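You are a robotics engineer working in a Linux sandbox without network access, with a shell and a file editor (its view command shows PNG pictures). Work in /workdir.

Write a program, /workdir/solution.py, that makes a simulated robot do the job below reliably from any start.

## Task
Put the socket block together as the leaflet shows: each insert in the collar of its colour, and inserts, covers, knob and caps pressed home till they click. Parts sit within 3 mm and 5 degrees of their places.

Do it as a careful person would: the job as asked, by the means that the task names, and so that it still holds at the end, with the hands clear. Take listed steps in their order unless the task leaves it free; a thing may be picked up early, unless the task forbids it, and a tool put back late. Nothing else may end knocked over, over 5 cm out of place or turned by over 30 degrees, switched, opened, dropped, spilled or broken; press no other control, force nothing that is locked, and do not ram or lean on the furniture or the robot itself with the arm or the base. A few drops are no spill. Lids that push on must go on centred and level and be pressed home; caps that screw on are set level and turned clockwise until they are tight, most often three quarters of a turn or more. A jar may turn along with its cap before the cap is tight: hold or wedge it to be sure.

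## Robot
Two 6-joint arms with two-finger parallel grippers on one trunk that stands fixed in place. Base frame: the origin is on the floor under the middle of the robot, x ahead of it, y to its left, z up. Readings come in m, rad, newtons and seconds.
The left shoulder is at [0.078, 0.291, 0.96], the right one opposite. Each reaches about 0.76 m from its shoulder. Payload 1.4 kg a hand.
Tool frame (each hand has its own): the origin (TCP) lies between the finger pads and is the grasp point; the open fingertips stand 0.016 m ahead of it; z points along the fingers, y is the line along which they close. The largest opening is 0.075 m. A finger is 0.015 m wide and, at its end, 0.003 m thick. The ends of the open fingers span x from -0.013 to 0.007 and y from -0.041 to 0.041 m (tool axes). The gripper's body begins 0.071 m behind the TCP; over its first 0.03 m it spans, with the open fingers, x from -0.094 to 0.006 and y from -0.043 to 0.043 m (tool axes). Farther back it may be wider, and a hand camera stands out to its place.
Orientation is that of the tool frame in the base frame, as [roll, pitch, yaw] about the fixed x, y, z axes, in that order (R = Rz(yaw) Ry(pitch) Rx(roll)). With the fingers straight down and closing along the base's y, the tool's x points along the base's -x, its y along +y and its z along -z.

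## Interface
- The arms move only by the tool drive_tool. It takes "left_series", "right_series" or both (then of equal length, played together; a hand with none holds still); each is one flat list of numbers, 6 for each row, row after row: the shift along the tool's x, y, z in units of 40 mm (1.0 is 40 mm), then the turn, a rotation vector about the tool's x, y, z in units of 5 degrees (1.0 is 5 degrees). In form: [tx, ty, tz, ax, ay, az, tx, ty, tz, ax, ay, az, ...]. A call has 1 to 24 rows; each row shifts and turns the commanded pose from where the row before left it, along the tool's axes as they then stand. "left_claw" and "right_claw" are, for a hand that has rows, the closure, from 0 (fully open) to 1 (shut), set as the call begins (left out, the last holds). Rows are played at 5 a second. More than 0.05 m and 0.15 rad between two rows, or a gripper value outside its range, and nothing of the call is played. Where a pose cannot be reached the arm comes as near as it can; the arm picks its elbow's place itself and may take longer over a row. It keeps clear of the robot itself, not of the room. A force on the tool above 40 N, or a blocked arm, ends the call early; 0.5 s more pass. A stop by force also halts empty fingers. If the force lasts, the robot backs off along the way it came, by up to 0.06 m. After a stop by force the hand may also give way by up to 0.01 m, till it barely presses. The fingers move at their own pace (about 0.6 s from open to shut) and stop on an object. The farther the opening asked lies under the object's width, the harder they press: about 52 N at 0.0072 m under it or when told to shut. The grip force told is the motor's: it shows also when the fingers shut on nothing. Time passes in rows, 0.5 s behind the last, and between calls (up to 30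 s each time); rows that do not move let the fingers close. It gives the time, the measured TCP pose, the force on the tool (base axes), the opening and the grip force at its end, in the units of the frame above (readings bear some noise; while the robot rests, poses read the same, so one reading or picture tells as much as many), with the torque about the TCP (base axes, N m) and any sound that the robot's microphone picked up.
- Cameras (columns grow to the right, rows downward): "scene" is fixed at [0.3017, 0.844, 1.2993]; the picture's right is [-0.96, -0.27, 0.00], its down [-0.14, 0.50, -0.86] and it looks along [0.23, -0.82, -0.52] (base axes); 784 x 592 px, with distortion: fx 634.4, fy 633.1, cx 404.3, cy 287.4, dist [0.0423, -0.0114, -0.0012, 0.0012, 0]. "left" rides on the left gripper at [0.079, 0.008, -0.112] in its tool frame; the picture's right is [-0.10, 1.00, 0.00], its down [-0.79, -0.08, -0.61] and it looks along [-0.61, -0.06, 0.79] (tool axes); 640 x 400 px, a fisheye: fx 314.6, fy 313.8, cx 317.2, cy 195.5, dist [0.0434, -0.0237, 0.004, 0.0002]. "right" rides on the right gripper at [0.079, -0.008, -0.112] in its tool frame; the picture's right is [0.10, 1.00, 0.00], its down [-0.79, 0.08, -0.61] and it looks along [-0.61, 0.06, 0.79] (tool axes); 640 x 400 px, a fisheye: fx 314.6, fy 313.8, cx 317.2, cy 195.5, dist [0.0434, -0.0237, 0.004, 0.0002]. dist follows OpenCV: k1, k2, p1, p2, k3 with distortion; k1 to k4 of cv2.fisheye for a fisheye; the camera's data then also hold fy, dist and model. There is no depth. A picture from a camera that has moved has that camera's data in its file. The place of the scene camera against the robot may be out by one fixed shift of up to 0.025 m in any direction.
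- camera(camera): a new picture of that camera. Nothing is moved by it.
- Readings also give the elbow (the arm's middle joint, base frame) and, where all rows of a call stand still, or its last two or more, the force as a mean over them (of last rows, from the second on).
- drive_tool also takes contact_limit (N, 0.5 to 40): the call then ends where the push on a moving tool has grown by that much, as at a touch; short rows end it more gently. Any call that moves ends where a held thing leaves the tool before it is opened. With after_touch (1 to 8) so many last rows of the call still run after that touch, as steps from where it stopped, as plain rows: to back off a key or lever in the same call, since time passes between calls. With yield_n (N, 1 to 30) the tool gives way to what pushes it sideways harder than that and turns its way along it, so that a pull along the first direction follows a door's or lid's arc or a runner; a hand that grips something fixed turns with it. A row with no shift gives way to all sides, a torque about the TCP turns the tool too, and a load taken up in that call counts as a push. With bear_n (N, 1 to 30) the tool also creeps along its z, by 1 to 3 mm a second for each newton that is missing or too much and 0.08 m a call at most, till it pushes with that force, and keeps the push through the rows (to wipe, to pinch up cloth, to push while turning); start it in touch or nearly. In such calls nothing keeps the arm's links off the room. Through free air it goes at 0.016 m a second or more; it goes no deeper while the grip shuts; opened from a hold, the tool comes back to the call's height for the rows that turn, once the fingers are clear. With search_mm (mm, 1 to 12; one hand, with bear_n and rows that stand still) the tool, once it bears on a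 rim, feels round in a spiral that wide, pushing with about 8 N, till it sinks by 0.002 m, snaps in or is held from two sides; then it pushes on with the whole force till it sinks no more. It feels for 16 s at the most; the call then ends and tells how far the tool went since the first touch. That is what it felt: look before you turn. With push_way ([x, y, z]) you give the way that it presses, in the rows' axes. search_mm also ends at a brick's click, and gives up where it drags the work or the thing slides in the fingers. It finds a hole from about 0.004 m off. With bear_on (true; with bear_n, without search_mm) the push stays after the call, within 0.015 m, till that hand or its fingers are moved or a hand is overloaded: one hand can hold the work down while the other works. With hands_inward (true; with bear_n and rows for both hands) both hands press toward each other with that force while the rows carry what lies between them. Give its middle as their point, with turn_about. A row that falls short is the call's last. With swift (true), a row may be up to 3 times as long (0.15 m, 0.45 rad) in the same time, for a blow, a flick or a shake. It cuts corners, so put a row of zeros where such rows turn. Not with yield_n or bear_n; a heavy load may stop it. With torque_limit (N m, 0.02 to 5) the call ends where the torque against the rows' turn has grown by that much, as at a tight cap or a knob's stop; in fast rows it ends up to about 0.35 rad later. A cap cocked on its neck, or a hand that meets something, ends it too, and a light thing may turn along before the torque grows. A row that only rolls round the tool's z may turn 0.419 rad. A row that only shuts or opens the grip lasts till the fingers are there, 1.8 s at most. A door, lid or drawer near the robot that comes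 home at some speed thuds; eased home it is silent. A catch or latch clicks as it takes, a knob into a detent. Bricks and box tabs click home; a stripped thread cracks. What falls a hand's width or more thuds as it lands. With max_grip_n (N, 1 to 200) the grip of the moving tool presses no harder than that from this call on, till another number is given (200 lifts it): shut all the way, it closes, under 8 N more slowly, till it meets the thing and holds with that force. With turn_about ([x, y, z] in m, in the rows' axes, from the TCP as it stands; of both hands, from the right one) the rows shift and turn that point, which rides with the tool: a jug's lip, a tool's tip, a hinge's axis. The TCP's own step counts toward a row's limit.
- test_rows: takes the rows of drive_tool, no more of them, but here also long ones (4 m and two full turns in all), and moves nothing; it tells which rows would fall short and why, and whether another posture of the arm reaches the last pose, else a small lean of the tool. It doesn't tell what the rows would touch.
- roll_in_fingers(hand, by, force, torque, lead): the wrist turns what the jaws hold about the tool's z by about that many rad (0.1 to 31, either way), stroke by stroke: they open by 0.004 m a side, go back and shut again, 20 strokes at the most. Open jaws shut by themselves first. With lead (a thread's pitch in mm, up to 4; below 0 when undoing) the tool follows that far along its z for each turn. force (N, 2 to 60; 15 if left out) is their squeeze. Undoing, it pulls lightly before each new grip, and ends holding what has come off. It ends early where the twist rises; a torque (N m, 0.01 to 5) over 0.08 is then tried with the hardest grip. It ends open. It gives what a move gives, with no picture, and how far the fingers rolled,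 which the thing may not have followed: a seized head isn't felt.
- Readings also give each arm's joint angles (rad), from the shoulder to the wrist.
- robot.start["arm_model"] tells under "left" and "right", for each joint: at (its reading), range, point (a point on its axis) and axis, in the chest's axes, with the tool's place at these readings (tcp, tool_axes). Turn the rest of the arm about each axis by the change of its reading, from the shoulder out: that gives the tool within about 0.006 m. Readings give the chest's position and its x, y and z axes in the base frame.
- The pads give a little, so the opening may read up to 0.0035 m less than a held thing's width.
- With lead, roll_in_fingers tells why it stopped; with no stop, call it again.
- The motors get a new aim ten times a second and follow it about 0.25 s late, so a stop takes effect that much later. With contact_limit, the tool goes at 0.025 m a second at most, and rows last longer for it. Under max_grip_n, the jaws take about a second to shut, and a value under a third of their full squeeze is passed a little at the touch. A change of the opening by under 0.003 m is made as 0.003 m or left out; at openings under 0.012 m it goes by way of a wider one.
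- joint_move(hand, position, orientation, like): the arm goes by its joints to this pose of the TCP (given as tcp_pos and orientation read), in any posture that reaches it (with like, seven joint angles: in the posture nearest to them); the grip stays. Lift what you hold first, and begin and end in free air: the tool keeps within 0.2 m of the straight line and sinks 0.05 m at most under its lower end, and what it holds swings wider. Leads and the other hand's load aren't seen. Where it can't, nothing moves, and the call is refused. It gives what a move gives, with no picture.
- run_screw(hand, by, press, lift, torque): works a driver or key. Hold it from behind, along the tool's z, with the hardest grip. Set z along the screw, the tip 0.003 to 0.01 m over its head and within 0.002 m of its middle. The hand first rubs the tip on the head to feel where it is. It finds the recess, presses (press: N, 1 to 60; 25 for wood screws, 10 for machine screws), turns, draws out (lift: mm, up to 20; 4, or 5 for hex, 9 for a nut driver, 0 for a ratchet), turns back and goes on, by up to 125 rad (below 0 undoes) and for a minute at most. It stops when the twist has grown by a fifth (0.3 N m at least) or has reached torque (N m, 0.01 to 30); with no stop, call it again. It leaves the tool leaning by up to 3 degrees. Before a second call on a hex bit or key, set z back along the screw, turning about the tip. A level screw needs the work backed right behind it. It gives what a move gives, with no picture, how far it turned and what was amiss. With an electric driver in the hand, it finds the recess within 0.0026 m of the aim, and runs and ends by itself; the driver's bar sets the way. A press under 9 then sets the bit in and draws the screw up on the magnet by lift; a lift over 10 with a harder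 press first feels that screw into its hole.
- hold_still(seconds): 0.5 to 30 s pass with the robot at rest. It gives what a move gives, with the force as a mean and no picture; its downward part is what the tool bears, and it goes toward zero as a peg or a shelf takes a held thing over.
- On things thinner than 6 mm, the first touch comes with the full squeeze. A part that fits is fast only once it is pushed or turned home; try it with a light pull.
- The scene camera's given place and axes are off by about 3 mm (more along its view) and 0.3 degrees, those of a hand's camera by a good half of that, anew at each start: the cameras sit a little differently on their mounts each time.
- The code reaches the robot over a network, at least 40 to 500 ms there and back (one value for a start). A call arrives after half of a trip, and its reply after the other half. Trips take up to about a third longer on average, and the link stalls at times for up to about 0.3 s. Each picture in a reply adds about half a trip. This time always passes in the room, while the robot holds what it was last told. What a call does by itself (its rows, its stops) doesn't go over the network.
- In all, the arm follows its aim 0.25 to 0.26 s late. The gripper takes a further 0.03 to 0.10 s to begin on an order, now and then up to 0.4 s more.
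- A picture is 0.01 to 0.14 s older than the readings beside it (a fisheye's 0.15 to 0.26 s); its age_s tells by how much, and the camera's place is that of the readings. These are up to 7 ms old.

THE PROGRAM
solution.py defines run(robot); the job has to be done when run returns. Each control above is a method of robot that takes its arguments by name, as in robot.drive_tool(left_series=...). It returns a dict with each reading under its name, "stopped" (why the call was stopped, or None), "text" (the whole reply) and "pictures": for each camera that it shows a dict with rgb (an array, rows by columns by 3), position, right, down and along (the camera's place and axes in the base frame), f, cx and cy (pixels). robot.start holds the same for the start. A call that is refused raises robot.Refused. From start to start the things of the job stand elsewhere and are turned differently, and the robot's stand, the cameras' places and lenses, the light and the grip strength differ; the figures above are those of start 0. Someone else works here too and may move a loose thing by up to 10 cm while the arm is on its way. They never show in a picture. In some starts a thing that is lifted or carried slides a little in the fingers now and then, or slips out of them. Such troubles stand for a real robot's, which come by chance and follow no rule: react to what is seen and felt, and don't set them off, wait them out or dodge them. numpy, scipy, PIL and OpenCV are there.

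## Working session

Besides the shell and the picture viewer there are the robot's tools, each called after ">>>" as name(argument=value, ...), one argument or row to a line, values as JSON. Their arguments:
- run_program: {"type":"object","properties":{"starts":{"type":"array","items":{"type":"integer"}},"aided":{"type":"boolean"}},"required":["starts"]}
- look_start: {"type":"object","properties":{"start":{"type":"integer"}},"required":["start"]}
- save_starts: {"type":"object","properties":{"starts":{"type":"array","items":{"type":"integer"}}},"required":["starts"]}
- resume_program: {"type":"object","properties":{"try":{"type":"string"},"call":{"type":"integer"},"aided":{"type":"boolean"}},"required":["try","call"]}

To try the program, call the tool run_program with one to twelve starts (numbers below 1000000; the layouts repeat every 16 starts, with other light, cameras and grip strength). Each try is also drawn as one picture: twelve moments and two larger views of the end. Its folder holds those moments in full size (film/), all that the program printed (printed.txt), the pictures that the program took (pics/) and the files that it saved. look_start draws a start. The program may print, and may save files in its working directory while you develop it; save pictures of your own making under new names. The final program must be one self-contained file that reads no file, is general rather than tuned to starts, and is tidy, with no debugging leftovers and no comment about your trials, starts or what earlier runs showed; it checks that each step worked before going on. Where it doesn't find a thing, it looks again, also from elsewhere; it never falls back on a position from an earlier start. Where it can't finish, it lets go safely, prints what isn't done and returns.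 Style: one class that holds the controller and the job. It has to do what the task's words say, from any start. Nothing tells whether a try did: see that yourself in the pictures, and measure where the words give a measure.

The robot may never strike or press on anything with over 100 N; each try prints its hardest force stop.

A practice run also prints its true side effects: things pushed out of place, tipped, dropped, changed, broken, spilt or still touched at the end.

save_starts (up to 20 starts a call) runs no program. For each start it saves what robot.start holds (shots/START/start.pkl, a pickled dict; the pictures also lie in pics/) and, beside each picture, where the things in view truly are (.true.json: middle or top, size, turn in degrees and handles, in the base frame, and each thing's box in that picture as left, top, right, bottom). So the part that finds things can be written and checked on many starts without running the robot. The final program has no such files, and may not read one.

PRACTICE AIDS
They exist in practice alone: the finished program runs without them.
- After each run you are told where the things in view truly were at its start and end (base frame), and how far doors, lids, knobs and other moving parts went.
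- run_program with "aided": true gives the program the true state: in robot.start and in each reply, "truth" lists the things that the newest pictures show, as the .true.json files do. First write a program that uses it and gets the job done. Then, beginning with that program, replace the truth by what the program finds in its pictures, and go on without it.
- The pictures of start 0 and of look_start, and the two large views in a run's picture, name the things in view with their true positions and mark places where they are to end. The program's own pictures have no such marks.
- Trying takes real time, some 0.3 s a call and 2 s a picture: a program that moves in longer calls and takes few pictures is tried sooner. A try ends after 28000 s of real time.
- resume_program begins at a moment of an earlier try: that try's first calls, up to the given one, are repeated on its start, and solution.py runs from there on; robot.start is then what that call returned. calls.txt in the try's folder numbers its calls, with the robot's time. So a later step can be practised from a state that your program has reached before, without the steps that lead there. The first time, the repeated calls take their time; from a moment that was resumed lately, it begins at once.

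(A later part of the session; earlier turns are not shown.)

```bash
cd /workdir && cat src/p65_see.py
```

```text
    # ------------------------------------------------------------ looking

    def look(self, arm):
        picture = self.robot.camera(camera=arm.name)["pictures"][arm.name]
        return self.aim(make_view(picture, arm=arm, read=arm.read, opening=arm.opening))

    @staticmethod
    def aim(view):
        """Sets a view's camera and the hand in its way where the arm's readings put them."""
        view.tool = chain(view.arm.root, view.read + view.arm.offset)[0]
        return mount_view(view, view.tool @ view.arm.mount, placed(hand_screens(view.opening), view.tool))

    def survey(self):
        """Pictures of the whole work area from both hands, each time from somewhat other places."""
        views, other = [], self.surveys % 3
        self.surveys += 1
        for arm in self.arms:
            for x, y, z, heading, lean in SURVEY:
                self.travel(arm, pose((x - 0.015 * other, y * arm.side, z), hand_turn((heading + 10 * other) * arm.side, lean)))
                views.append(self.look(arm))
        return views

    def peek(self, spot, distance, seen_from, skip=None):
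        """A slanting picture of a spot from about that far, from another side than those in `seen_from`."""
        arms = [arm for arm in self.arms if arm.part] or self.arms
        ways = list(itertools.product(range(-135, 136, 15), (-10, 10, 25, 40), (0, 0.03, 0.07)))
        tools = np.array([pose(spot, hand_turn(heading, lean)) @ pose(-CAMERA_AT - (distance + more) * CLEAR_SIGHT)
                          for heading, lean, more in ways])
        sights, crates = unit(carry(tools, CAMERA_AT[None])[:, 0] - spot), self.crates(skip)
        room = clearance(spot + sights[:, None] * np.linspace(0.03, 0.14, 12)[:, None], crates, 0)
        costs = np.array([10 * more + 0.02 * abs(lean - 24) for _, lean, more in ways]) + 2 * np.clip(1 - room / 0.02, 0, 1.5)
        costs += sum(np.exp(8 * (sights @ sight - 1)) for sight in seen_from)
        lowered = pose(-0.012 * EZ) @ tools
        costs = np.array([costs + hand_costs(arm, lowered, crates, arm.opening) + 0.3 * arm.parked for arm in arms])
        if np.isinf(costs.min()):
            raise RuntimeError("no hand gets near enough to look")
        a, k = np.unravel_index(costs.argmin(), costs.shape)
        seen_from.append(sights[k])
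        self.travel(arms[a], tools[k])
        return self.look(arms[a])

    # ------------------------------------------------------------ finding the box and the board

    def find_box(self, views):
        """Finds the empty box by its red and blue collars. Gives each view that shows it well, with its pose there."""
        best, sightings = 0, []
        for view in views:
            if guesses := box_guesses(view):
                seen, score = best_fit(view, self.box, np.vstack([scatter(view, guess, 5, 1.5) for guess in guesses]))
                if (merit := (score - 0.4) * support([view], self.box.shape, seen)[1][0]) > best:
                    self.box.pose, best = seen, merit
        for view in views if best else []:
            if support([view], self.box.shape, self.box.pose)[1][0] > 100:
                seen, score = best_fit(view, self.box, scatter(view, self.box.pose, 30, 2.5))
                if score > 0.5 and support([view], self.box.shape, seen)[1][0] > 150:
                    sightings.append((view, seen))
        return sightings

    def calibrate(self, sightings):
        """Corrects each arm's joint readings and footing so that all views agree on one box, standing on the board."""
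        first = self.box.pose
        seen_from = [(view, inv(view.tool) @ seen) for view, seen in sightings]

        def adopt(x):
            for arm, (offset, footing) in zip(self.arms, x[6:].reshape(2, 2, 6)):
                arm.offset, arm.root = offset, arm.told_root @ pose(footing[:3], rot(footing[3:]))
            self.box.pose = pose(first[:3, 3] + x[:3], rot(x[3:6]) @ first[:3, :3])

        def misfits(x):
            adopt(x)
            box = self.box.pose
            out = [[(box[2, 3] - 0.02 * box[2, 1] - TABLE_TOP - BOARD_THICK) / MM, box[2, 0] / (0.3 * DEG)]]
            for view, seen in seen_from:
                seen = chain(view.arm.root, view.read + view.arm.offset)[0] @ seen
                out += [(seen - box)[:3, 3] / (1.5 * MM), rotvec(seen @ inv(box)) / (0.3 * DEG)]
            for arm in self.arms:
                reads = np.array([arm.read] + [view.read for view, _ in seen_from if view.arm is arm])
                out += [(chain(arm.root, reads + arm.offset)[0] - chain(arm.told_root, reads)[0])[:, :3, 3].mean(0) / (4 * MM),
                        arm.offset / JOINT_DOUBT, (rotvec(arm.root) - FOOTING_TILT) / FOOTING_DOUBT]
            return np.concatenate(out)

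        adopt(least_squares(misfits, np.zeros(30), loss="soft_l1").x)
        self.upright = self.box.pose[:3, 2]
        self.note(self.reply)

    def find_board(self, views):
        screens = placed(self.box.shape.solids[:2], self.box.pose, 3 * MM)
        paints = overhead(views, FIELD + BOARD_THICK * EZ, screens)
        under_box = np.linalg.norm(FIELD - self.box.pose[:3, 3], axis=-1) < 0.15
        (cell, yaw), = likely_places(paints, BROWN, self.board.shape, 1, under_box)
        guess = pose(FIELD[cell]) @ spin(EZ, yaw)
        guess = guess @ spin(EZ, 180 * (guess[:3, 0] @ self.box.pose[:3, 0] < 0))
        guesses = [guess @ pose((x, y, 0)) for x in np.linspace(-0.045, 0.045, 7) for y in (-0.015, 0, 0.015)]
        level = ties(np.array([30, 30, 0.01]) * MM, np.array([0.01, 0.01, 5]) * DEG)
        poses = fit(views, self.board.shape, guesses, (12, 8, 6, 6), level, screens)
        self.board.pose = poses[support(views, self.board.shape, poses, screens, 2)[0].argmax()]

    def get_bearings(self):
        views = []
        for _ in range(3):
            views += self.survey()
            sightings = self.find_box(views)
            log('sightings', [view.arm.name[0] for view, _ in sightings])  #D
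            if all(sum(view.arm is arm for view, _ in sightings) >= 2 for arm in self.arms):
                break
        if not sightings:
            raise RuntimeError("the box is not to be seen")
        self.calibrate(sightings)
        views = [self.aim(view) for view in views]
        self.find_board(views)
        self.find_parts(views, self.parts)

    def on_box(self, part):
        return part.pose is not None and (inv(self.box.pose) @ part.pose @ np.r_[part.shape.middle, 1])[2] > 0.7 * BOX_TOP * MM

    def box_hiders(self, arm):
        """The solids of the part in this hand, and of those that lie loose on the box."""
        hiders = [(part, part.pose) for part in self.parts if self.on_box(part)]
        hiders += [(arm.part, arm.tool @ arm.hold)] if arm.part else []
        return [planes for part, p in hiders for planes in placed(part.shape.solids, p, MM)]

    def see_box(self, view):
        """Takes the box's pose from a close picture. If it has gone from its place, looks for it from farther off.

        The box is taken to lean as it did before, unless the picture clearly shows that it has rocked.
        """
        screens, tie = self.box_hiders(view.arm), ties(8 * MM, np.array([0.3, 0.3, 1.5]) * DEG)
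        anchor = pose(self.box.pose[:3, 3], swing(self.box.pose[:3, 2], self.upright) @ self.box.pose[:3, :3])
        seen, score = best_fit(view, self.box, scatter(view, anchor, 8, 1.2), tie, screens, anchor=anchor)
        log('   see box', round(score, 2), (seen - self.box.pose)[:3, 3] * 1000, np.degrees(rotvec(seen @ inv(anchor))))  #D
        if score < 0.62:
            rocked = np.vstack([scatter(view, anchor @ spin(EX, turn), 14, 2.5) for turn in (-5, 0, 5)])
            fits = [(seen, score), best_fit(view, self.box, scatter(view, anchor, 25, 3), tie, screens, anchor=anchor),
                    best_fit(view, self.box, rocked, ties(8 * MM, 3 * DEG), screens)]
            merits = merit(view, self.box.shape, [p for p, _ in fits], screens)
            seen, score = fits[np.argmax(merits * [1, 1, 0.85 * (fits[2][1] > 0.53)] - [0, 0, 5])]
            log('      wide', merits, round(score, 2), (seen - self.box.pose)[:3, 3] * 1000, np.degrees(rotvec(seen @ inv(anchor))))  #D
        show(self, view, (self.box.shape, seen, screens))  #D
        if score > 0.47:
            steady = seen[:3, 2] @ self.upright > np.cos(1.5 * DEG)
            self.box.pose, self.upright = seen, unit(4 * steady * self.upright + seen[:3, 2])
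            return
        shifts, seen_from = np.linspace(-0.11, 0.11, 11), []
        level = pose(anchor[:3, 3], swing(anchor[:3, 2], EZ) @ anchor[:3, :3])
        guesses = [moved(level, (x, y, 0)) @ spin(EZ, yaw) for x in shifts for y in shifts for yaw in (-15, 0, 15)]
        for _ in range(3):
            view = self.peek(centre(self.box, self.box.pose), 0.3, seen_from)
            seen, score = best_fit(view, self.box, guesses, screens=self.box_hiders(view.arm))
            log('   refind box', round(score, 2), (seen - self.box.pose)[:3, 3] * 1000)  #D
            if score > 0.5:
                self.box.pose, self.upright = seen, seen[:3, 2]
                break
        raise RuntimeError("the box was not where it had been")

    # ------------------------------------------------------------ finding the parts

    def under(self, points, box=False):
        """The places right under the points on the table, the board or, if asked, the box."""
        on_board, on_box = ((np.abs(carry(inv(thing.pose), points)) < thing.shape.half - 3 * MM)[..., :2].all(-1)
                            for thing in (self.board, self.box))
        heights = TABLE_TOP + np.maximum(BOARD_THICK * on_board, (BOARD_THICK + COLLAR_TOP * MM) * on_box * box)
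        return points * [1, 1, 0] + heights.reshape(*points.shape[:-1], 1) * EZ

    def grounded(self, part, seen, eye):
        """A seen pose, set level if it nearly is, and moved along the line of sight till the part rests on something.

        A round part is taken to be turned so that one of its grips closes level.
        """
        middle = centre(part, seen)
        up = max((seen[:3, :3] @ rest[2, :3] for rest in part.rests), key=lambda way: way[2])
        if up[2] > np.cos((7 if part.round else 5) * DEG):
            seen = pose(middle, swing(up, EZ)) @ moved(seen, -middle)
        if part.round and abs(seen[2, 2]) < 0.999:
            seen = seen @ spin(EZ, np.arctan2(-seen[2, 0], seen[2, 1]) / DEG)
        points, sight = carry(seen, part.shape.points), middle - eye
        height = (points - self.under(points))[:, 2].min()
        return moved(seen, -sight / sight[2] * height * (height < 5 * MM))

    def screens(self, skip=None):
        """Solids round the box and the parts whose places are known."""
        out = placed(self.box.shape.solids[:2], self.box.pose, MM)
        for part in self.parts:
            if part.done and part.round:
                out += placed(part.shape.solids, self.box.pose @ part.seat, MM)
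            elif part.pose is not None and part is not skip:
                out += placed([part.shape.bounds], part.pose, MM)
        return out

    def taken(self, part, p, loose=True):
        """Whether a fitted part of its size, or if asked any loose one, is where this part would be at that pose."""
        places = [centre(other, self.box.pose @ other.seat) for other in self.parts if other.done and other.size == part.size]
        places += [centre(other, other.pose) for other in self.parts if loose and other.pose is not None]
        return any(np.linalg.norm(centre(part, p) - place) < 0.016 for place in places)

    def share_out(self, parts, finds):
        """Gives the parts the best of the finds, no two in one place."""
        for part in parts:
            part.pose, part.score = None, 0
        for name, found in sorted(finds, key=lambda find: -find[1].gain * abs(find[1].score)):
            part = next((part for part in parts if part.name == name and part.pose is None), None)
            if part and found.score > 0.24 and not self.taken(part, found.pose):
                part.pose, part.score = self.grounded(part, found.pose, found.eye), found.score

    def find_parts(self, views, wanted, on_box=False):
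        """Finds what it can of the wanted parts by their paint, the large ones first, so that they can be left out of
        the search; then the rest by their edges. Places near the board come first."""
        floor, finds = self.under(FIELD, on_box), []
        astray = np.maximum(outside(floor, crate(self.board.pose, self.board.shape.middle, self.board.shape.half)), 0)
        self.share_out(wanted, finds)
        for by_paint, size in itertools.product((True, False), sorted({part.size for part in wanted}, reverse=True)):
            alike = [part for part in wanted if part.size == size and part.score < SURE]
            self.share_out(alike, [])
            screens, places = self.screens(), {}
            if alike:
                paints = overhead(views, floor + alike[0].shape.middle, screens)
            for part in alike:
                chance = ~ray_hits(screens, floor, 100 * EZ)[0] / (1 + (astray / 0.17) ** 4)
                for dud in part.duds:
                    chance *= np.linalg.norm((floor - dud)[..., :2], axis=-1) > 0.03
                places[part.name] = part, likely_places(paints, part.shape.paint[0] if by_paint else PLAIN, part.shape, 8, chance)
            for rank in range(8):
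                if all(part.score > SURE for part in alike):
                    break
                finds += [(name, recognise(views, part, lies(part, floor[cell], yaw), screens))
                          for name, (part, ranked) in places.items() for cell, yaw in ranked[rank:rank + 1]]
                self.share_out(alike, finds)
        log('found', [(part.name, round(float(part.score), 2)) for part in wanted])  #D

    def sits_in(self, view, part, seat, enough):
        """Whether the picture shows the part well into this seat."""
        self.see_box(view)
        home = self.box.pose @ seat
        guesses = [home @ pose(height * EZ) for height in np.arange(0, part.joint.entry + 2 * MM, 2 * MM)]
        tie = ties(np.array([0.1, 0.1, 10]) * MM, np.array([0.3, 0.3, 0.1]) * DEG)
        seen, score = best_fit(view, part, guesses, tie, self.box_screens(), (4, 3, 2), home)
        log('   sits', round(score, 2), (inv(home) @ seen)[:3, 3] * 1000); show(self, view, (part.shape, seen, ()))  #D
        return score > enough and self.seat_of(part, seen) is not None

    def inspect(self, part, seen_from, enough):
        """Looks from close by at where a part is thought to be, and takes over how it lies. Tells whether it is there.

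        A dim picture will do if it bears out what was thought. A place that shows nothing is left out of the next search.
        """
        middle = centre(part, part.pose)
        view = self.peek(middle, 0.19, seen_from, part)
        for seat in self.free_seats(part):
            if np.linalg.norm(centre(part, self.box.pose @ seat) - middle) < 0.06 and self.sits_in(view, part, seat, 0.42):
                part.seat, part.pose = seat, self.box.pose @ seat
                return True
        foot = np.r_[middle[:2], carry(part.pose, part.shape.points)[:, 2].min()]
        found = recognise([view], part, np.vstack([[part.pose], lies(part, foot, 0)]), self.screens(part))
        seen = min(found.pose @ part.looks, key=lambda p: gap(p, part.pose)[1])
        agrees = np.linalg.norm(centre(part, seen) - middle) < 8 * MM and gap(seen, part.pose)[1] < (20 if part.round else 10) * DEG
        show(self, view, (part.shape, found.pose, ())); log('   inspect', round(found.score, 2), (centre(part, found.pose) - middle) * 1000, 'tilt', round(np.degrees(np.arccos(found.pose[2, 2]))), agrees); verify(self, part, found.pose)  #D
        if found.score < (0.22 if agrees and not part.doubted else enough) or self.taken(part, seen, loose=False):
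            part.duds = part.duds[-2:] + [middle] * int(found.score < 0.15)
            return False
        part.pose, part.score, part.duds = self.grounded(part, seen, view.eye), found.score, []
        return True

    def locate(self, part):
        """Makes sure of how a part lies. If it has gone, looks round its last place, and then everywhere."""
        seen_from = []
        for turn, enough in enumerate((0.42, 0.36, 0.33, 0.3, 0.27, 0.27, 0.24, 0.24, 0.24)):
            last = part.pose
            if last is not None and self.inspect(part, seen_from, enough):
                return
            if last is not None and turn % 3 == 0:
                views, wanted = [self.peek(centre(part, last), 0.3, seen_from, part) for _ in range(2)], [part]
            else:
                views, wanted = self.survey(), [other for other in self.parts if not other.done]
            self.find_parts(views, wanted)
            if part.pose is None:
                self.find_parts(views, [part], on_box=True)
            if part.pose is None:
                part.pose = last
        raise LookupError("it is nowhere to be seen")

    def see_part(self, view, part, spread):
        """Takes a part's pose from a close picture, in which it has to be about where it is thought to be."""
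        tie = ties(12 * MM, np.array([1.5, 1.5, 5]) * DEG)
        for count, more, enough in ((12, 0, 0.6), (40, 2, 0.45)):
            seen, score = best_fit(view, part, scatter(view, part.pose, count, spread + more), tie, anchor=part.pose)
            shift, turn = np.linalg.norm(centre(part, seen) - centre(part, part.pose)), gap(seen, part.pose)[1]
            log('   see part', round(score, 2), (centre(part, seen) - centre(part, part.pose)) * 1000, round(np.degrees(turn), 1))  #D
            part.doubted = score < enough or shift > 0.016 or turn > 18 * DEG
            if not part.doubted:
                part.pose = seen
                show(self, view, (part.shape, seen, ())); verify(self, part, seen)  #D
                return
        show(self, view, (part.shape, seen, ()))  #D
        raise RuntimeError("it was not where it had been")

    def see_held(self, view, screens=()):
        """Finds how the part sits in the fingers, which fix it along their closing line only. Tells whether it shows.

        What the picture shows badly stays as it was: so does the distance of the round parts, which are too small.
        That the part has slid far is believed only if the picture leaves no doubt of it.
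        """
        arm, part = view.arm, view.arm.part
        axes, held = np.kron(np.eye(2), arm.tool[:3, :3]), arm.tool @ arm.hold
        tight, loose = (axes @ ties(np.array([shift, 0.15, shift]) * MM, np.array([0.25, turn, 0.25]) * DEG) @ axes.T
                        for shift, turn in ((0.7, 0.7), (3, 1.5)))
        sight = np.r_[unit(centre(part, held) - view.eye), 0, 0, 0]
        ranged = part.round * np.outer(sight, sight) / (0.1 * MM) ** 2
        across = np.cross(sight[:3], arm.tool[:3, 1]) * MM
        seen, score = best_fit(view, part, [moved(held, k * across) for k in (0, -2, 2)], tight + ranged, screens, (6, 4, 4, 3), held)
        if score < 0.45 and not screens:
            guesses = [moved(held, k * across + more * MM * sight[:3]) for k in range(-12, 13, 3) for more in (-6, 0, 6)[part.round::1 + part.round]]
            other, better = best_fit(view, part, guesses, loose + ranged, reaches=(8, 6, 4, 3), anchor=held)
            log('   wide held', round(score, 2), round(better, 2))  #D
            seen, score = (other, better) if better > max(score + 0.22, 0.55) else (seen, score)
        log('   see held', round(score, 2), (centre(part, seen) - centre(part, held)) @ arm.tool[:3, :3] * 1000, np.degrees(rotvec(inv(arm.tool) @ seen @ inv(arm.hold))))  #D
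        arm.hold = inv(arm.tool) @ seen
        show(self, view, (part.shape, seen, screens)); verify(self, part, seen)  #D
        return score > 0.3

    def gauge(self, view, rim):
        """Corrects the distance of a held part from the camera, now that it is known to rest on this rim."""
        arm, up = view.arm, rim[:3, 2]
        held = arm.tool @ arm.hold
        height, sight = -(inv(held) @ rim)[2, 3], unit(centre(arm.part, held) - view.eye)
        if abs(height) < 4.5 * MM:
            arm.hold = inv(arm.tool) @ moved(held, 0.8 * sight * height / max(-sight @ up, 0.4))
        log('   gauge', round(height * 1000, 1), sight)  #D
```

```bash
cd /workdir && cat src/p70_work.py src/z_main.py
```

```text
    # ------------------------------------------------------------ planning

    def crates(self, skip=None):
        """All that stands on the table, as obstacles."""
        out = [crate(thing.pose, (low + high) / 2, (high - low) / 2)
               for thing, count in ((self.board, None), (self.box, 2)) for low, high in thing.shape.extents[:count]]
        for part in self.parts:
            if part.done:
                proud = part.shape.points[part.shape.points[:, 2] + part.seat[2, 3] > COLLAR_TOP * MM]
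                half = np.r_[proud.max(0)[:2], part.press[0] / 2]
                out.append(crate(self.box.pose @ part.seat, half[2] * EZ, half))
            elif part.pose is not None and part is not skip:
                out.append(crate(part.pose, part.shape.middle, part.shape.half))
        return out

    def free_seats(self, part):
        return [seat for seat in part.seats if not any(other.done and np.allclose(other.seat, seat) for other in self.parts)]

    def seat_of(self, part, p, leeway=0.0):
        """The seat that a part at this pose is well into, if any."""
        for seat in self.free_seats(part):
            off = inv(self.box.pose @ seat) @ p
            square = part.round or abs(off[0, 0]) > np.cos(6 * DEG)
            log('   seat off', off[:3, 3] * 1000, np.degrees(rotvec(off))) if np.linalg.norm(off[:3, 3]) < 0.05 else 0  #D
            if (square and off[2, 2] > np.cos(part.joint.askew) and np.linalg.norm(off[:2, 3]) < part.joint.aside
                    and -5 * MM < off[2, 3] < part.joint.entry - 0.5 * part.joint.depth + leeway):
                return seat
        return None

    def staging_poses(self, part):
        """Ways to lay a part on bare spots of the board, where it can be taken anew."""
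        local = np.stack(np.meshgrid(np.arange(-0.24, 0.25, 0.01), np.arange(-0.13, 0.14, 0.01), [BOARD_THICK]), -1).reshape(-1, 3)
        spots, radius = carry(self.board.pose, local), np.linalg.norm(part.shape.half[:2])
        room = np.min([outside(spots + 0.008 * EZ, other) for other in self.crates(part)[1:]], axis=0) - radius
        room = np.minimum(room, 2 * ((self.board.shape.half - np.abs(local))[:, :2].min(1) - radius))
        chosen = set()
        for wish in ((0.38, 0), (0.34, 0.1), (0.34, -0.1), (0.44, 0.2), (0.44, -0.2), (0.38, -0.32)):
            k = np.argmax(np.minimum(room, 0.035) - 0.12 * np.linalg.norm(spots[:, :2] - wish, axis=1))
            chosen |= {k} if room[k] > 3 * MM else set()
        poses = [resting(part.shape, spin(EZ, yaw) @ rest, spots[k]) for k in chosen for rest in part.rests
                 for yaw in range(0, 1 if part.round and rest[2, 2] ** 2 > 0.5 else 180, 30)]
        return poses + [part.taken_from] * (not poses and part.taken_from is not None)

    def prospects(self, part, staged, slack):
        """Where a part may be carried: for each goal its seat (if it is one), the pose, and the cost of going on from
        there; and for each arm and grip the least cost of getting the part into a seat."""
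        crates, seats = self.crates(part), self.free_seats(part)
        goals = [self.box.pose @ seat @ pose((0, 0, part.joint.entry - part.joint.depth)) for seat in seats]
        direct = ahead = grip_costs(self.arms, part, goals, crates, part.joint.spare, slack, part.grips.fitting)[0].min(0)
        stages, onward = self.staging_poses(part) if staged else [], []
        if stages:
            put = grip_costs(self.arms, part, stages, crates, WIDE, slack)[0]
            for _ in range(3):
                onward = (put + ahead).min(1) + 1
                ahead = np.minimum(direct, (put + onward[:, None]).min(0))
        return list(zip(seats + [None] * len(stages), goals + stages, np.r_[np.zeros(len(seats)), onward])), ahead

    def choose_grip(self, part):
        """The arm and grip that begin the best way to a seat, be it straight there or by laying the part down between.
        Where there is none, makes do with less room."""
        for staged, spare, slack in [(False, WIDE, 0), (True, WIDE, 0)] + [(True, NARROW, k * MM) for k in (0, 2, 4)]:
            take, turns = grip_costs(self.arms, part, [part.pose], self.crates(part), spare, slack)
            costs = take[0] + self.prospects(part, staged, slack)[1]
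            way = costs.argmin()
            if costs[way] < (99 if staged else 1.8):
                log('plan', part.name, round(take.min(), 2), round(take[0, way], 2), round(costs[way], 2), spare, slack)  #D
                a, g = divmod(way, len(part.grips.tool))
                arm = self.arms[a]
                arm.slack = slack
                return arm, part.turns[turns[0, way]] @ part.grips.tool[g], part.grips.width[g], part.grips.fitting[g], spare
        raise RuntimeError("no grip takes it to its place")

    def choose_goal(self, arm, part):
        """The seat, or else the place to lay it down, that is best for a part as it is held."""
        for staged in (False, True):
            seats, goals, onward = zip(*self.prospects(part, staged, arm.slack)[0])
            tools = (np.array(goals)[:, None] @ inv_each(arm.hold @ part.turns)).reshape(-1, 4, 4)
            costs = np.zeros((len(goals), len(part.turns))) + np.minimum(onward, 50)[:, None]
            for spare, which in ((part.joint.spare, [seat is not None for seat in seats]), (WIDE, [seat is None for seat in seats])):
                rows = np.repeat(which, len(part.turns))
                costs.ravel()[rows] += hand_costs(arm, tools[rows], self.crates(part), arm.width, spare, arm.slack + 2 * MM)
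            costs[[seat is not None and not arm.fitting for seat in seats]] = np.inf
            if costs.min() < 1.6:
                break
        k, turn = np.unravel_index(costs.argmin(), costs.shape)
        log('   goal', 'stage' if seats[k] is None else 'seat', round(costs.min(), 2), goals[k][:3, 3] * 1000)  #D
        if np.isinf(costs.min()):
            return None, part.taken_from
        arm.hold = arm.hold @ part.turns[turn]
        return seats[k], goals[k]

    # ------------------------------------------------------------ taking and laying down

    def pick(self, part):
        arm, take, width, fitting, spare = self.choose_grip(part)
        opening, up = min(width + 1.12 * spare, FULL_OPENING), way_up(part.pose @ take)
        log('   arm', arm.name, 'width', width, 'lean', round(np.degrees(np.arccos(-(part.pose @ take)[2, 2]))), 'fitting', fitting)  #D
        self.travel(arm, moved(part.pose @ take, 0.04 * up), opening)
        self.see_part(self.look(arm), part, 1.2)
        self.land(arm, moved(part.pose @ take, 0.018 * up))
        self.see_part(self.look(arm), part, 0.4)
        sag = arm.sag
        for slack in (1, 1.2, 1.4, 1.7, 2, 2.5, 3):
            miss = self.land(arm, part.pose @ take, up)
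            log('   land', miss * 1000)  #D
            if np.linalg.norm(miss / [2, 2, 1.2]) < slack * MM:
                break
            if slack == 3 or miss[2] < -7 * MM:
                arm.sag, arm.blocked = sag, arm.blocked + [part.pose @ take]
                self.rise(arm, 0.04 * up)
                raise RuntimeError("the fingers do not get round it")
        self.play(arm, [], opening=0, rest=4)
        log('   closed', round(arm.opening * 1000, 1), width * 1000)  #D
        if not -5.5 * MM < arm.opening - width < 2 * MM:
            self.play(arm, [], opening=opening, rest=3)
            self.rise(arm, 0.04 * up)
            raise RuntimeError("the fingers missed it")
        on_box = self.on_box(part)
        arm.part, arm.hold, arm.width, arm.fitting = part, inv(take), width, fitting and not (on_box and part.round)
        part.taken_from, part.pose = part.taken_from if on_box and part.taken_from is not None else part.pose, None
        self.rise(arm, 0.045 * EZ)
        arm.fitting &= self.see_held(self.look(arm))

    def release(self, arm, spare):
        self.ease(arm, arm.q + arm.sag, 2)
        part, arm.part = arm.part, None
        part.pose = arm.tool @ arm.hold
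        self.play(arm, [], opening=arm.width + spare, rest=3)
        self.rise(arm, 0.035 * way_up(arm.tool))

    def lay_down(self, arm, goal):
        """Lowers the held part till it is borne, and lets go."""
        self.travel(arm, moved(goal @ inv(arm.hold), 0.025 * EZ))
        self.see_held(self.look(arm))
        for depth in np.arange(0, 0.021, 0.004):
            if self.land(arm, moved(goal @ inv(arm.hold), -depth * EZ), free=False)[2] < -4 * MM:
                break
        self.release(arm, WIDE)

    # ------------------------------------------------------------ fitting

    def work_in(self, arm, part, seat, attempt):
        """Sets the part on its rim and wiggles it in. One with a lip dips that in first and slides it against the rim.

        Each new attempt comes from the other side, a little askew, and wiggles for longer.
        """
        joint, side, rows = part.joint, (-1) ** attempt, 34 + 14 * min(attempt, 2)
        mouth = self.box.pose @ seat @ pose((0, 0, joint.entry)) @ spin(EZ, side * (0, 1, 1, 0)[attempt])
        signs = np.array([side, 1])
        corner, back = np.r_[signs * joint.lip, 0], np.r_[-signs * joint.offset, 0]
        tilt, dip = np.array([-joint.slope[1], side * joint.slope[0], 0]), -3 * MM * EZ

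        def tool_at(turn, shift):
            return mouth @ pose(corner + shift, rot(turn)) @ pose(-corner) @ inv(arm.hold)

        def bearing(tool, down, aside=0):
            return self.bearing(arm, tool, mouth[:3, :3] @ (aside - down * EZ), mouth[:3, 3])

        def tell():  #D
            p = inv(mouth) @ arm.tool @ arm.hold; log('      at', p[:3, 3] * 1000, np.degrees(rotvec(p)))  #D
        self.land(arm, tool_at(tilt, back + dip), mouth[:3, 2], free=False)
        tell()  #D
        self.ease(arm, bearing(tool_at(tilt, back + dip), 2.5), 2)
        if joint.lip.any():
            for turn, down, aside in ((tilt, 3, 2.5), (tilt * EX, 3.5, 2), (0 * tilt, 4, 1.5)):
                self.ease(arm, bearing(tool_at(turn, dip), down, -aside * unit(back)), 4)
        tell()  #D
        if not attempt and (inv(mouth) @ arm.tool @ arm.hold)[2, 3] < 1.5 * MM - joint.entry:
            return
        sizes = np.interp(range(rows), (0, 4, rows - 8, rows - 1), (0, 0.6, 1 + 0.15 * attempt, 0))
        self.play(arm, [bearing(mouth @ pose(dip) @ spin(EZ, 2 * size * np.sin(0.4 * np.pi * k)) @ inv(arm.hold), 4,
                                3.5 * size * rot(EZ * side * k * np.pi / 4) @ EX) for k, size in enumerate(sizes)], free=False)
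        tell()  #D

    def box_screens(self):
        return placed(self.box.shape.solids, self.box.pose, -0.5 * MM)

    def fit_in(self, arm, part, seat):
        """Sets the held part into its seat, and lets go once the picture shows that it is in."""
        def above(height):
            return self.box.pose @ seat @ pose((0, 0, part.joint.entry + height)) @ inv(arm.hold)

        self.travel(arm, above(0.03))
        view = self.look(arm)
        self.see_held(view)
        self.see_box(view)
        for attempt in range(2 if len(part.looks) > len(part.turns) else 4):
            if np.isinf(hand_costs(arm, above(-part.joint.depth)[None], self.crates(part), arm.width, 0, arm.slack + 4 * MM)[0]):
                raise RuntimeError("it has shifted in the fingers")
            self.land(arm, above(0.016))
            view = self.look(arm)
            self.see_held(view)
            self.see_box(view)
            self.work_in(arm, part, seat, attempt)
            view = self.look(arm)
            self.see_box(view)
            shows = self.see_held(view, self.box_screens())
            if shows and self.seat_of(part, arm.tool @ arm.hold, part.joint.leeway) is not None or self.clicks > part.clicks:
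                part.seat = seat
                return self.release(arm, part.joint.spare + 0.5 * MM)
            if part.round:
                self.gauge(view, self.box.pose @ seat @ pose((0, 0, part.joint.entry)))
            self.rise(arm, 0.025 * EZ)
        if len(part.looks) > len(part.turns):
            arm.hold = arm.hold @ part.looks[1]
        arm.fitting = len(part.looks) > len(part.turns) and part.misses % 3 < 2
        part.misses += 1
        raise RuntimeError("it would not go in")

    def come_over(self, part, seat):
        """Brings the fingertips that can best press a seated part over it. Gives the arm and its pose on the box."""
        height, opening = part.press
        ways = np.array([seat @ pose((0, 0, height + 3 * MM), hand_turn(heading, lean)) @ pose(-TIP)
                         for heading in (0, 90, 180, 270) for lean in range(10, 61, 5)])
        for slack in (0, 2 * MM, 5 * MM):
            costs = np.array([hand_costs(arm, self.box.pose @ ways, self.crates(part), opening, 0, slack) + 0.3 * arm.parked
                              for arm in self.arms])
            if np.isfinite(costs.min()):
                a, k = np.unravel_index(costs.argmin(), costs.shape)
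                log('   press', self.arms[a].name, k, round(costs.min(), 2))  #D
                self.travel(self.arms[a], moved(self.box.pose @ ways[k], 0.03 * EZ), opening)
                return self.arms[a], ways[k]
        raise RuntimeError("no hand can press it")

    def press_home(self, part):
        """Checks that the part sits in its seat, and presses it till it clicks."""
        seat, part.seat = part.seat, None
        arm, way = self.come_over(part, seat)
        if not self.sits_in(self.look(arm), part, seat, 0.33 if part.joint.clicks else 0.45) and self.clicks == part.clicks:
            raise RuntimeError("it does not sit in its place")
        if part.joint.clicks:
            self.push(arm, part, self.box.pose @ way)
            if self.clicks == part.clicks:
                part.presses += 1
                raise RuntimeError("it did not click")
        part.seat = seat

    def mend(self):
        """If a catch has been heard to spring, presses the parts that lie open again till as many have clicked."""
        fast = [part for part in self.parts if part.done and part.joint.clicks]
        for k, part in reversed(list(enumerate(fast))):
            if self.pops == 0 or self.clicks - self.pops >= len(fast):
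                break
            if not any(other.seat[0, 3] == part.seat[0, 3] and not other.round for other in fast[k + 1:]):
                log('MEND', part.name, self.clicks, self.pops)  #D
                arm, way = self.come_over(part, part.seat)
                self.see_box(self.look(arm))
                part.clicks = self.clicks
                self.push(arm, part, self.box.pose @ way)
        if self.pops and self.clicks - self.pops < len(fast):
            print("A catch has sprung and could not be pressed home again.")
        self.clicks, self.pops = len(fast), 0

    def push(self, arm, part, tool):
        """Pushes with the fingertips, harder and harder, till the part has clicked."""
        up, tip = self.box.pose[:3, 2], carry(tool, TIP[None])[0]
        self.land(arm, moved(tool, 0.004 * up))
        for depth in (0.002, 0.005):
            self.land(arm, moved(tool, -depth * up), free=False)
        def tell(*a): log('      tip', *a, (carry(arm.tool, TIP[None])[0] - tip) @ self.box.pose[:3, :3] * 1000, self.clicks)  #D
        touch = self.bearing(arm, tool, -4 * up, tip)
        self.ease(arm, touch, 2)
        tell()  #D
        for force in (14, 20, 24, 28, 32, 36):
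            push = self.bearing(arm, tool, -force * up, tip)
            played = self.play(arm, [touch + share * (push - touch) for share in (0.3, 0.6, 0.85, 1, 1, 1, 0.6, 0.3, 0)], free=False)
            tell(force)  #D
            if self.clicks > part.clicks or not played:
                break
        self.ease(arm, arm.q + arm.sag, 2)
        self.rise(arm, 0.035 * EZ)

    # ------------------------------------------------------------ the job

    def advance(self, part):
        """Does the next thing that a part needs, from whatever state it is in."""
        holder = next((arm for arm in self.arms if arm.part), None)
        if part.done:
            self.mend()
        elif holder:
            seat, goal = self.choose_goal(holder, part)
            self.lay_down(holder, goal) if seat is None else self.fit_in(holder, part, seat)
        elif part.seat is not None:
            self.press_home(part)
            part.done, part.pose = True, None
            box = make_thing("box", self.box.pieces + shifted(part.pieces, part.seat[:3, 3]), 3)
            box.pose, self.box = self.box.pose, box
        else:
            self.locate(part)
            if part.seat is None or part.presses % 3 == 2:
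                part.seat, part.presses = None, 0
                self.pick(part)

    def put_on(self, part):
        part.clicks, troubles = self.clicks, []
        log('PART', part.name, self.robot.n); self.robot.tag = part.name  #D
        for _ in range(40):
            try:
                self.advance(part)
            except RuntimeError as trouble:
                log('TROUBLE', trouble, self.robot.n)  #D
                troubles.append(trouble)
                if len(troubles) > 12:
                    raise
            checkpoint(self)  #D
            if part.done and not self.pops:
                return
        raise RuntimeError("it does not get to its place")

    def finish(self):
        """Lays down what is still held, and takes the hands away."""
        for arm in self.arms:
            try:
                if arm.part:
                    arm.fitting = False
                    self.lay_down(arm, self.choose_goal(arm, arm.part)[1])
                self.park(arm)
            except (RuntimeError, self.robot.Refused) as trouble:
                print(f"The {arm.name} hand could not be cleared: {trouble}.")

    def run(self):
        try:
            self.get_bearings()
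            checkpoint(self)  #D
            for part in self.parts:
                self.put_on(part)
        except (RuntimeError, LookupError, self.robot.Refused) as trouble:
            print(f"Stopped, as {trouble}. Not put on:", ", ".join(part.name for part in self.parts if not part.done))
        self.finish()


def run(robot):
    SocketBlockJob(robot).run()
```

```bash
cd /workdir && cat src/p0_head.py src/p1_shape.py src/p1b_parts.py
```

```text
"""Puts the socket block together: inserts, frame, covers, knob and caps, in the leaflet's order."""
import itertools
from types import SimpleNamespace as Record

import cv2
import numpy as np
from scipy.optimize import least_squares
from scipy.sparse import csr_matrix
from scipy.spatial import ConvexHull
from scipy.spatial.transform import Rotation

MM = 0.001
DEG = np.pi / 180
EX, EY, EZ = np.eye(3)
HANDS = ("left", "right")


# ---------------------------------------------------------------- poses (4 x 4 matrices)

def unit(v):
    return v / (np.linalg.norm(v, axis=-1, keepdims=True) + 1e-12)


def rot(vector):
    return cv2.Rodrigues(np.asarray(vector, float))[0]


def rotvec(matrix):
    return Rotation.from_matrix(matrix[:3, :3]).as_rotvec()


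def pose(place=(0, 0, 0), turn=np.eye(3)):
    out = np.eye(4)
    out[:3, :3], out[:3, 3] = turn, place
    return out


def spin(axis, degrees):
    return pose(turn=rot(axis * degrees * DEG))


def inv(p):
    return pose(-p[:3, :3].T @ p[:3, 3], p[:3, :3].T)


def inv_each(poses):
    return np.linalg.inv(poses)


def carry(p, points):
    """The points, given in the frame of pose p (or of a stack of poses), in the outer frame."""
    return points @ np.swapaxes(p[..., :3, :3], -1, -2) + p[..., None, :3, 3]


def moved(p, shift):
    return pose(p[:3, 3] + shift, p[:3, :3])


def gap(a, b):
    """Distance and angle between two poses."""
    cosine = (np.sum(a[:3, :3] * b[:3, :3]) - 1) / 2
    return np.linalg.norm(a[:3, 3] - b[:3, 3]), np.arccos(np.clip(cosine, -1, 1))


def swing(a, b):
    """The smallest rotation that takes direction a to direction b."""
    axis = np.cross(a, b)
    return rot(unit(axis) * np.arctan2(np.linalg.norm(axis), a @ b))


# ---------------------------------------------------------------- shapes (drawn in mm)

PLAIN, RED, BLUE, DARK, WHITE, BRASS, GREY, BROWN = range(8)
# The way in RGB in which each paint stands out from what is around it.
TONES = np.array([[0, 0, 0], [.82, -.55, -.27], [-.75, 0, .75], [-.58, -.58, -.58], [0, 0, 0],
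                  [.5, .3, -.8], [0, 0, 0], [.7, 0, -.7]], np.float32)


def oblong(length, width, z, x=0.0, y=0.0, corner=0.0):
    """Outline of a level rectangle, anticlockwise, with its corners rounded."""
    points = []
    for k, (sx, sy) in enumerate([(1, 1), (-1, 1), (-1, -1), (1, -1)]):
        for a in np.pi / 2 * (k + (np.linspace(0, 1, 3) if corner else np.zeros(1))):
            points.append([x + sx * (length / 2 - corner) + corner * np.cos(a),
                           y + sy * (width / 2 - corner) + corner * np.sin(a), z])
    return np.array(points) * MM


def circle(diameter, z, x=0.0, y=0.0, sides=24):
    a = np.arange(sides) * 2 * np.pi / sides
    radius = diameter / 2 / np.cos(np.pi / sides) ** 0.7
    return np.c_[x + radius * np.cos(a), y + radius * np.sin(a), np.full(sides, z)] * MM


def hull_planes(*outlines):
    """The convex solid round the points, as rows (normal, offset) that are negative inside."""
    return np.unique(np.round(ConvexHull(np.vstack(outlines)).equations, 5), axis=0)


def edge(a, b, face1, face2, paint, outward=None):
    return "edge", np.r_[a, b, face1, face2, unit(face1 + face2) if outward is None else outward, paint]


def dots(points, face, paint):
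    return [("spot", np.r_[p, face, paint]) for p in points]


def solid(*outlines):
    return [("solid", np.vstack(outlines))]


def walls(outlines, paint, foot=-EZ, crown=EZ, hole=False):
    """The edges of the walls through a stack of outlines. `foot` and `crown` are the faces that they end at, if any."""
    normals = [unit(np.cross(np.roll(low, -1, 0) - low, high - low)) * (-1 if hole else 1)
               for low, high in zip(outlines, outlines[1:])]
    out = []
    for i in range(len(outlines[0])):
        j = (i + 1) % len(outlines[0])
        faces = [foot] + [normal[i] for normal in normals] + [crown]
        out += [edge(outline[i], outline[j], under, over, paint)
                for outline, under, over in zip(outlines, faces, faces[1:]) if under is not None and over is not None]
        out += [edge(low[j], high[j], normal[i], normal[j], paint)
                for low, high, normal in zip(outlines, outlines[1:], normals)
                if not hole and np.linalg.norm(high[j] - low[j]) > 4.5 * MM]
    return out


def block(outlines, paint, foot=-EZ, crown=EZ):
    """A convex solid through a stack of outlines, with spots of its paint on the ends and on the tallest wall."""
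    out = solid(*outlines) + walls(outlines, paint, foot, crown)
    for outline, face in [(outlines[-1], EZ)] + [(outlines[0], -EZ)] * int(foot is not None and foot[2] < 0):
        corners = outline[len(outline) // 8::len(outline) // 4]
        ring = np.vstack([corners, (corners + np.roll(corners, 1, 0)) / 2]) - outline.mean(0)
        out += dots(outline.mean(0) + 0.8 * ring, face, paint)
    low, high = max(zip(outlines, outlines[1:]), key=lambda pair: pair[1][0, 2] - pair[0][0, 2])
    middle = (low + high) / 2
    for i, (a, b) in enumerate(zip(middle, np.roll(middle, -1, 0))):
        shares = (0.2, 0.5, 0.8) if np.linalg.norm(b - a) > 10 * MM else (0.5,) * (i % 2 == 0 and len(low) > 12)
        out += dots([a + s * (b - a) for s in shares], unit(np.cross(b - a, high[i] - low[i])), paint)
    return out


def bevelled(length, width, low, high, under=0.0, over=0.0, corner=0.0):
    """The outlines of a slab, or of a disc if no width is given, with its lower and upper rims bevelled."""
    levels = [(under, low)] * int(under > 0) + [(0, low + under), (0, high - over)] + [(over, high)] * int(over > 0)
    if width is None:
        return [circle(length - 2 * cut, z, sides=24 if length > 10 else 12) for cut, z in levels]
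    return [oblong(length - 2 * cut, width - 2 * cut, z, corner=corner and max(corner - cut, 0.2)) for cut, z in levels]


def mark(outline, face, paint):
    """A patch of paint, or a hole, on a face."""
    out = []
    for a, b in zip(outline, np.roll(outline, -1, 0)):
        side = unit(np.cross(b - a, face))
        out.append(edge(a, b, face, face, paint, side * np.sign(side @ (a - outline.mean(0)))))
    return out


def shifted(pieces, shift):
    moves = {"edge": np.r_[shift, shift, np.zeros(10)], "spot": np.r_[shift, np.zeros(4)], "solid": shift}
    return [(kind, data + moves[kind]) for kind, data in pieces]


def make_shape(step, pieces):
    """A rigid thing as edge samples to match (`step` mm apart), spots of known paint and convex solids."""
    rows = []
    for line in (data for kind, data in pieces if kind == "edge"):
        a, b = line[:3], line[3:6]
        count = max(1, int(round(np.linalg.norm(b - a) / (step * MM))))
        rows += [np.r_[a + (k + 0.5) / count * (b - a), unit(b - a), line[6:]] for k in range(count)]
    rows = np.array(rows)
    spots = np.array([data for kind, data in pieces if kind == "spot" and data[6] == rows[0, 15]])
    solids = [data for kind, data in pieces if kind == "solid"]
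    at, along, face1, face2, outward = np.split(rows[:, :15], 5, axis=1)
    bend = np.sum(face1 * face2, 1)
    low, high = np.vstack(solids).min(0), np.vstack(solids).max(0)
    return Record(at=at, along=along, face1=face1, face2=face2, outward=outward, paint=rows[:, 15].astype(int),
                  flat=bend > 0.9999, sharp=bend < 0.75, spot_at=spots[:, :3], spot_face=spots[:, 3:6],
                  solids=[hull_planes(s) for s in solids], bounds=np.c_[np.vstack([np.eye(3), -np.eye(3)]), np.r_[-high, low]],
                  extents=[(s.min(0), s.max(0)) for s in solids], points=np.vstack(solids), middle=(low + high) / 2, half=(high - low) / 2)


PITCH, HOLE_X, BOX_TOP, COLLAR_TOP = 71.0, 129.0, 47.0, 51.0
COLLAR_PAINTS = (RED, DARK, BLUE)


def box_pieces(length=289.4, width=88.0, top=BOX_TOP, collar=51.7, inner=(46.5, 40.7), hole=18.0, flange=8.1,
               label=(45.8, 11.6, 33.8), hole_x=HOLE_X):
    out = block(bevelled(length, width, flange, top, corner=6), GREY, None) + block(bevelled(320, 104, 0, flange), GREY, None)
    for x, paint in zip((-PITCH, 0, PITCH), COLLAR_PAINTS):
        outer = [oblong(collar, collar, z, x) for z in (top, COLLAR_TOP)]
        out += solid(*outer) + walls(outer, paint, EZ)
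        out += walls([oblong(*inner, z, x) for z in (top, COLLAR_TOP)], PLAIN, None, hole=True)
        out += mark(oblong(label[0], label[1], -width / 2, x, label[2])[:, [0, 2, 1]], -EY, paint)
    return out + [p for x in (-hole_x, hole_x) for p in mark(circle(hole, top, x, sides=12), EZ, DARK)]


def board_pieces():
    out = block(bevelled(500, 280, 0, 12), BROWN, None)
    for y in (-92, -23.5, 47.5, 116):
        out += solid(*[oblong(60, 8, z, -208, y) for z in (12, 22)])
    for y in (-25, 45):
        out += solid(*[circle(26, z, 215, y, 12) for z in (12, 23)])
    return out


def insert_pieces(paint, body=(46.0, 40.0, 31.0), head=(38.0, 30.0), under=1.5, over=1.75, pad=(6.2, 10.2, 10.0), top=43.0):
    out = block(bevelled(*body[:2], 0, body[2], under), paint) + block(bevelled(*head, body[2], top, 0, over), paint, EZ)
    return out + [p for x in (-pad[2], pad[2]) for p in mark(oblong(*pad[:2], top, x), EZ, BRASS)]


def frame_pieces(window=53.0, low=0.6, high=6.4):
    out = walls(bevelled(222, 80, low, high, corner=5), WHITE)
    for x in (-PITCH, 0, PITCH):
        out += walls([oblong(window, window, z, x) for z in (low, high)], WHITE, hole=True)
    bars = [(218, 13.5, 0, y) for y in (-33.25, 33.25)] + [(18, 53, x, 0) for x in (-35.5, 35.5)]
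    for length, width, x, y in bars + [(13.5, 53, x, 0) for x in (-104.25, 104.25)]:
        out += solid(oblong(length, width, low, x, y), oblong(length, width, high, x, y))
        for z, face in ((low, -EZ), (high, EZ)):
            out += dots(np.array([[x + k * (length - 13) / 2, y + k * (width - 13) / 2, z] for k in (-.8, 0, .8)]) * MM,
                        face, WHITE)
    return out


def cover_base(height, crown=None):
    """A cover's rounded lower part, with the recess for an insert's head in its underside."""
    return block(bevelled(56, 56, 0, height, corner=2.6), WHITE, crown=crown) + mark(oblong(38.6, 30.6, 0), -EZ, DARK)


def switch_cover_pieces():
    return cover_base(8) + block(bevelled(56, 56, 8, 16, 0, 1.5), WHITE, None) + mark(oblong(14, 4, 16), EZ, RED)


def socket_cover_pieces(height=20.5, floor=10.4):
    out = [p for p in cover_base(height, EZ) if p[0] != "solid"] + solid(*bevelled(56, 56, 0, floor, corner=2.6))
    for length, width, x, y in [(54, 8.5, 0, -23.7), (54, 8.5, 0, 23.7), (8.5, 54, -23.7, 0), (8.5, 54, 23.7, 0)]:
        out += solid(oblong(length, width, floor, x, y), oblong(length, width, height, x, y))
    out += mark(circle(38.5, height), EZ, PLAIN)
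    return out + [p for x in (-9.5, 9.5) for p in mark(circle(4.5, floor, x, sides=8), EZ, DARK)]


def timer_cover_pieces(height=14.1):
    out = cover_base(8) + block(bevelled(56, 56, 8, height), WHITE, None)
    out += block(bevelled(5.7, None, height, 24, 0, 1.2), BRASS, EZ)
    return out + [p for k in range(12) for p in mark(carry(spin(EZ, 30 * k), oblong(4.6, 1.9, height, 21)), EZ, BLUE)]


def knob_pieces(diameter=27.25, height=16.45, over=0.0, hole=8.0):
    return block(bevelled(diameter, None, 0, height, 0, over), BLUE) + mark(circle(hole, 0, sides=12), -EZ, DARK)


def cap_pieces(head=23.9, stem=17.6, neck=10.0, height=22.0, under=1.5, over=2.0):
    return block(bevelled(head, None, neck, height, 0, over), DARK) + block(bevelled(stem, None, 0, neck, under), DARK)
```

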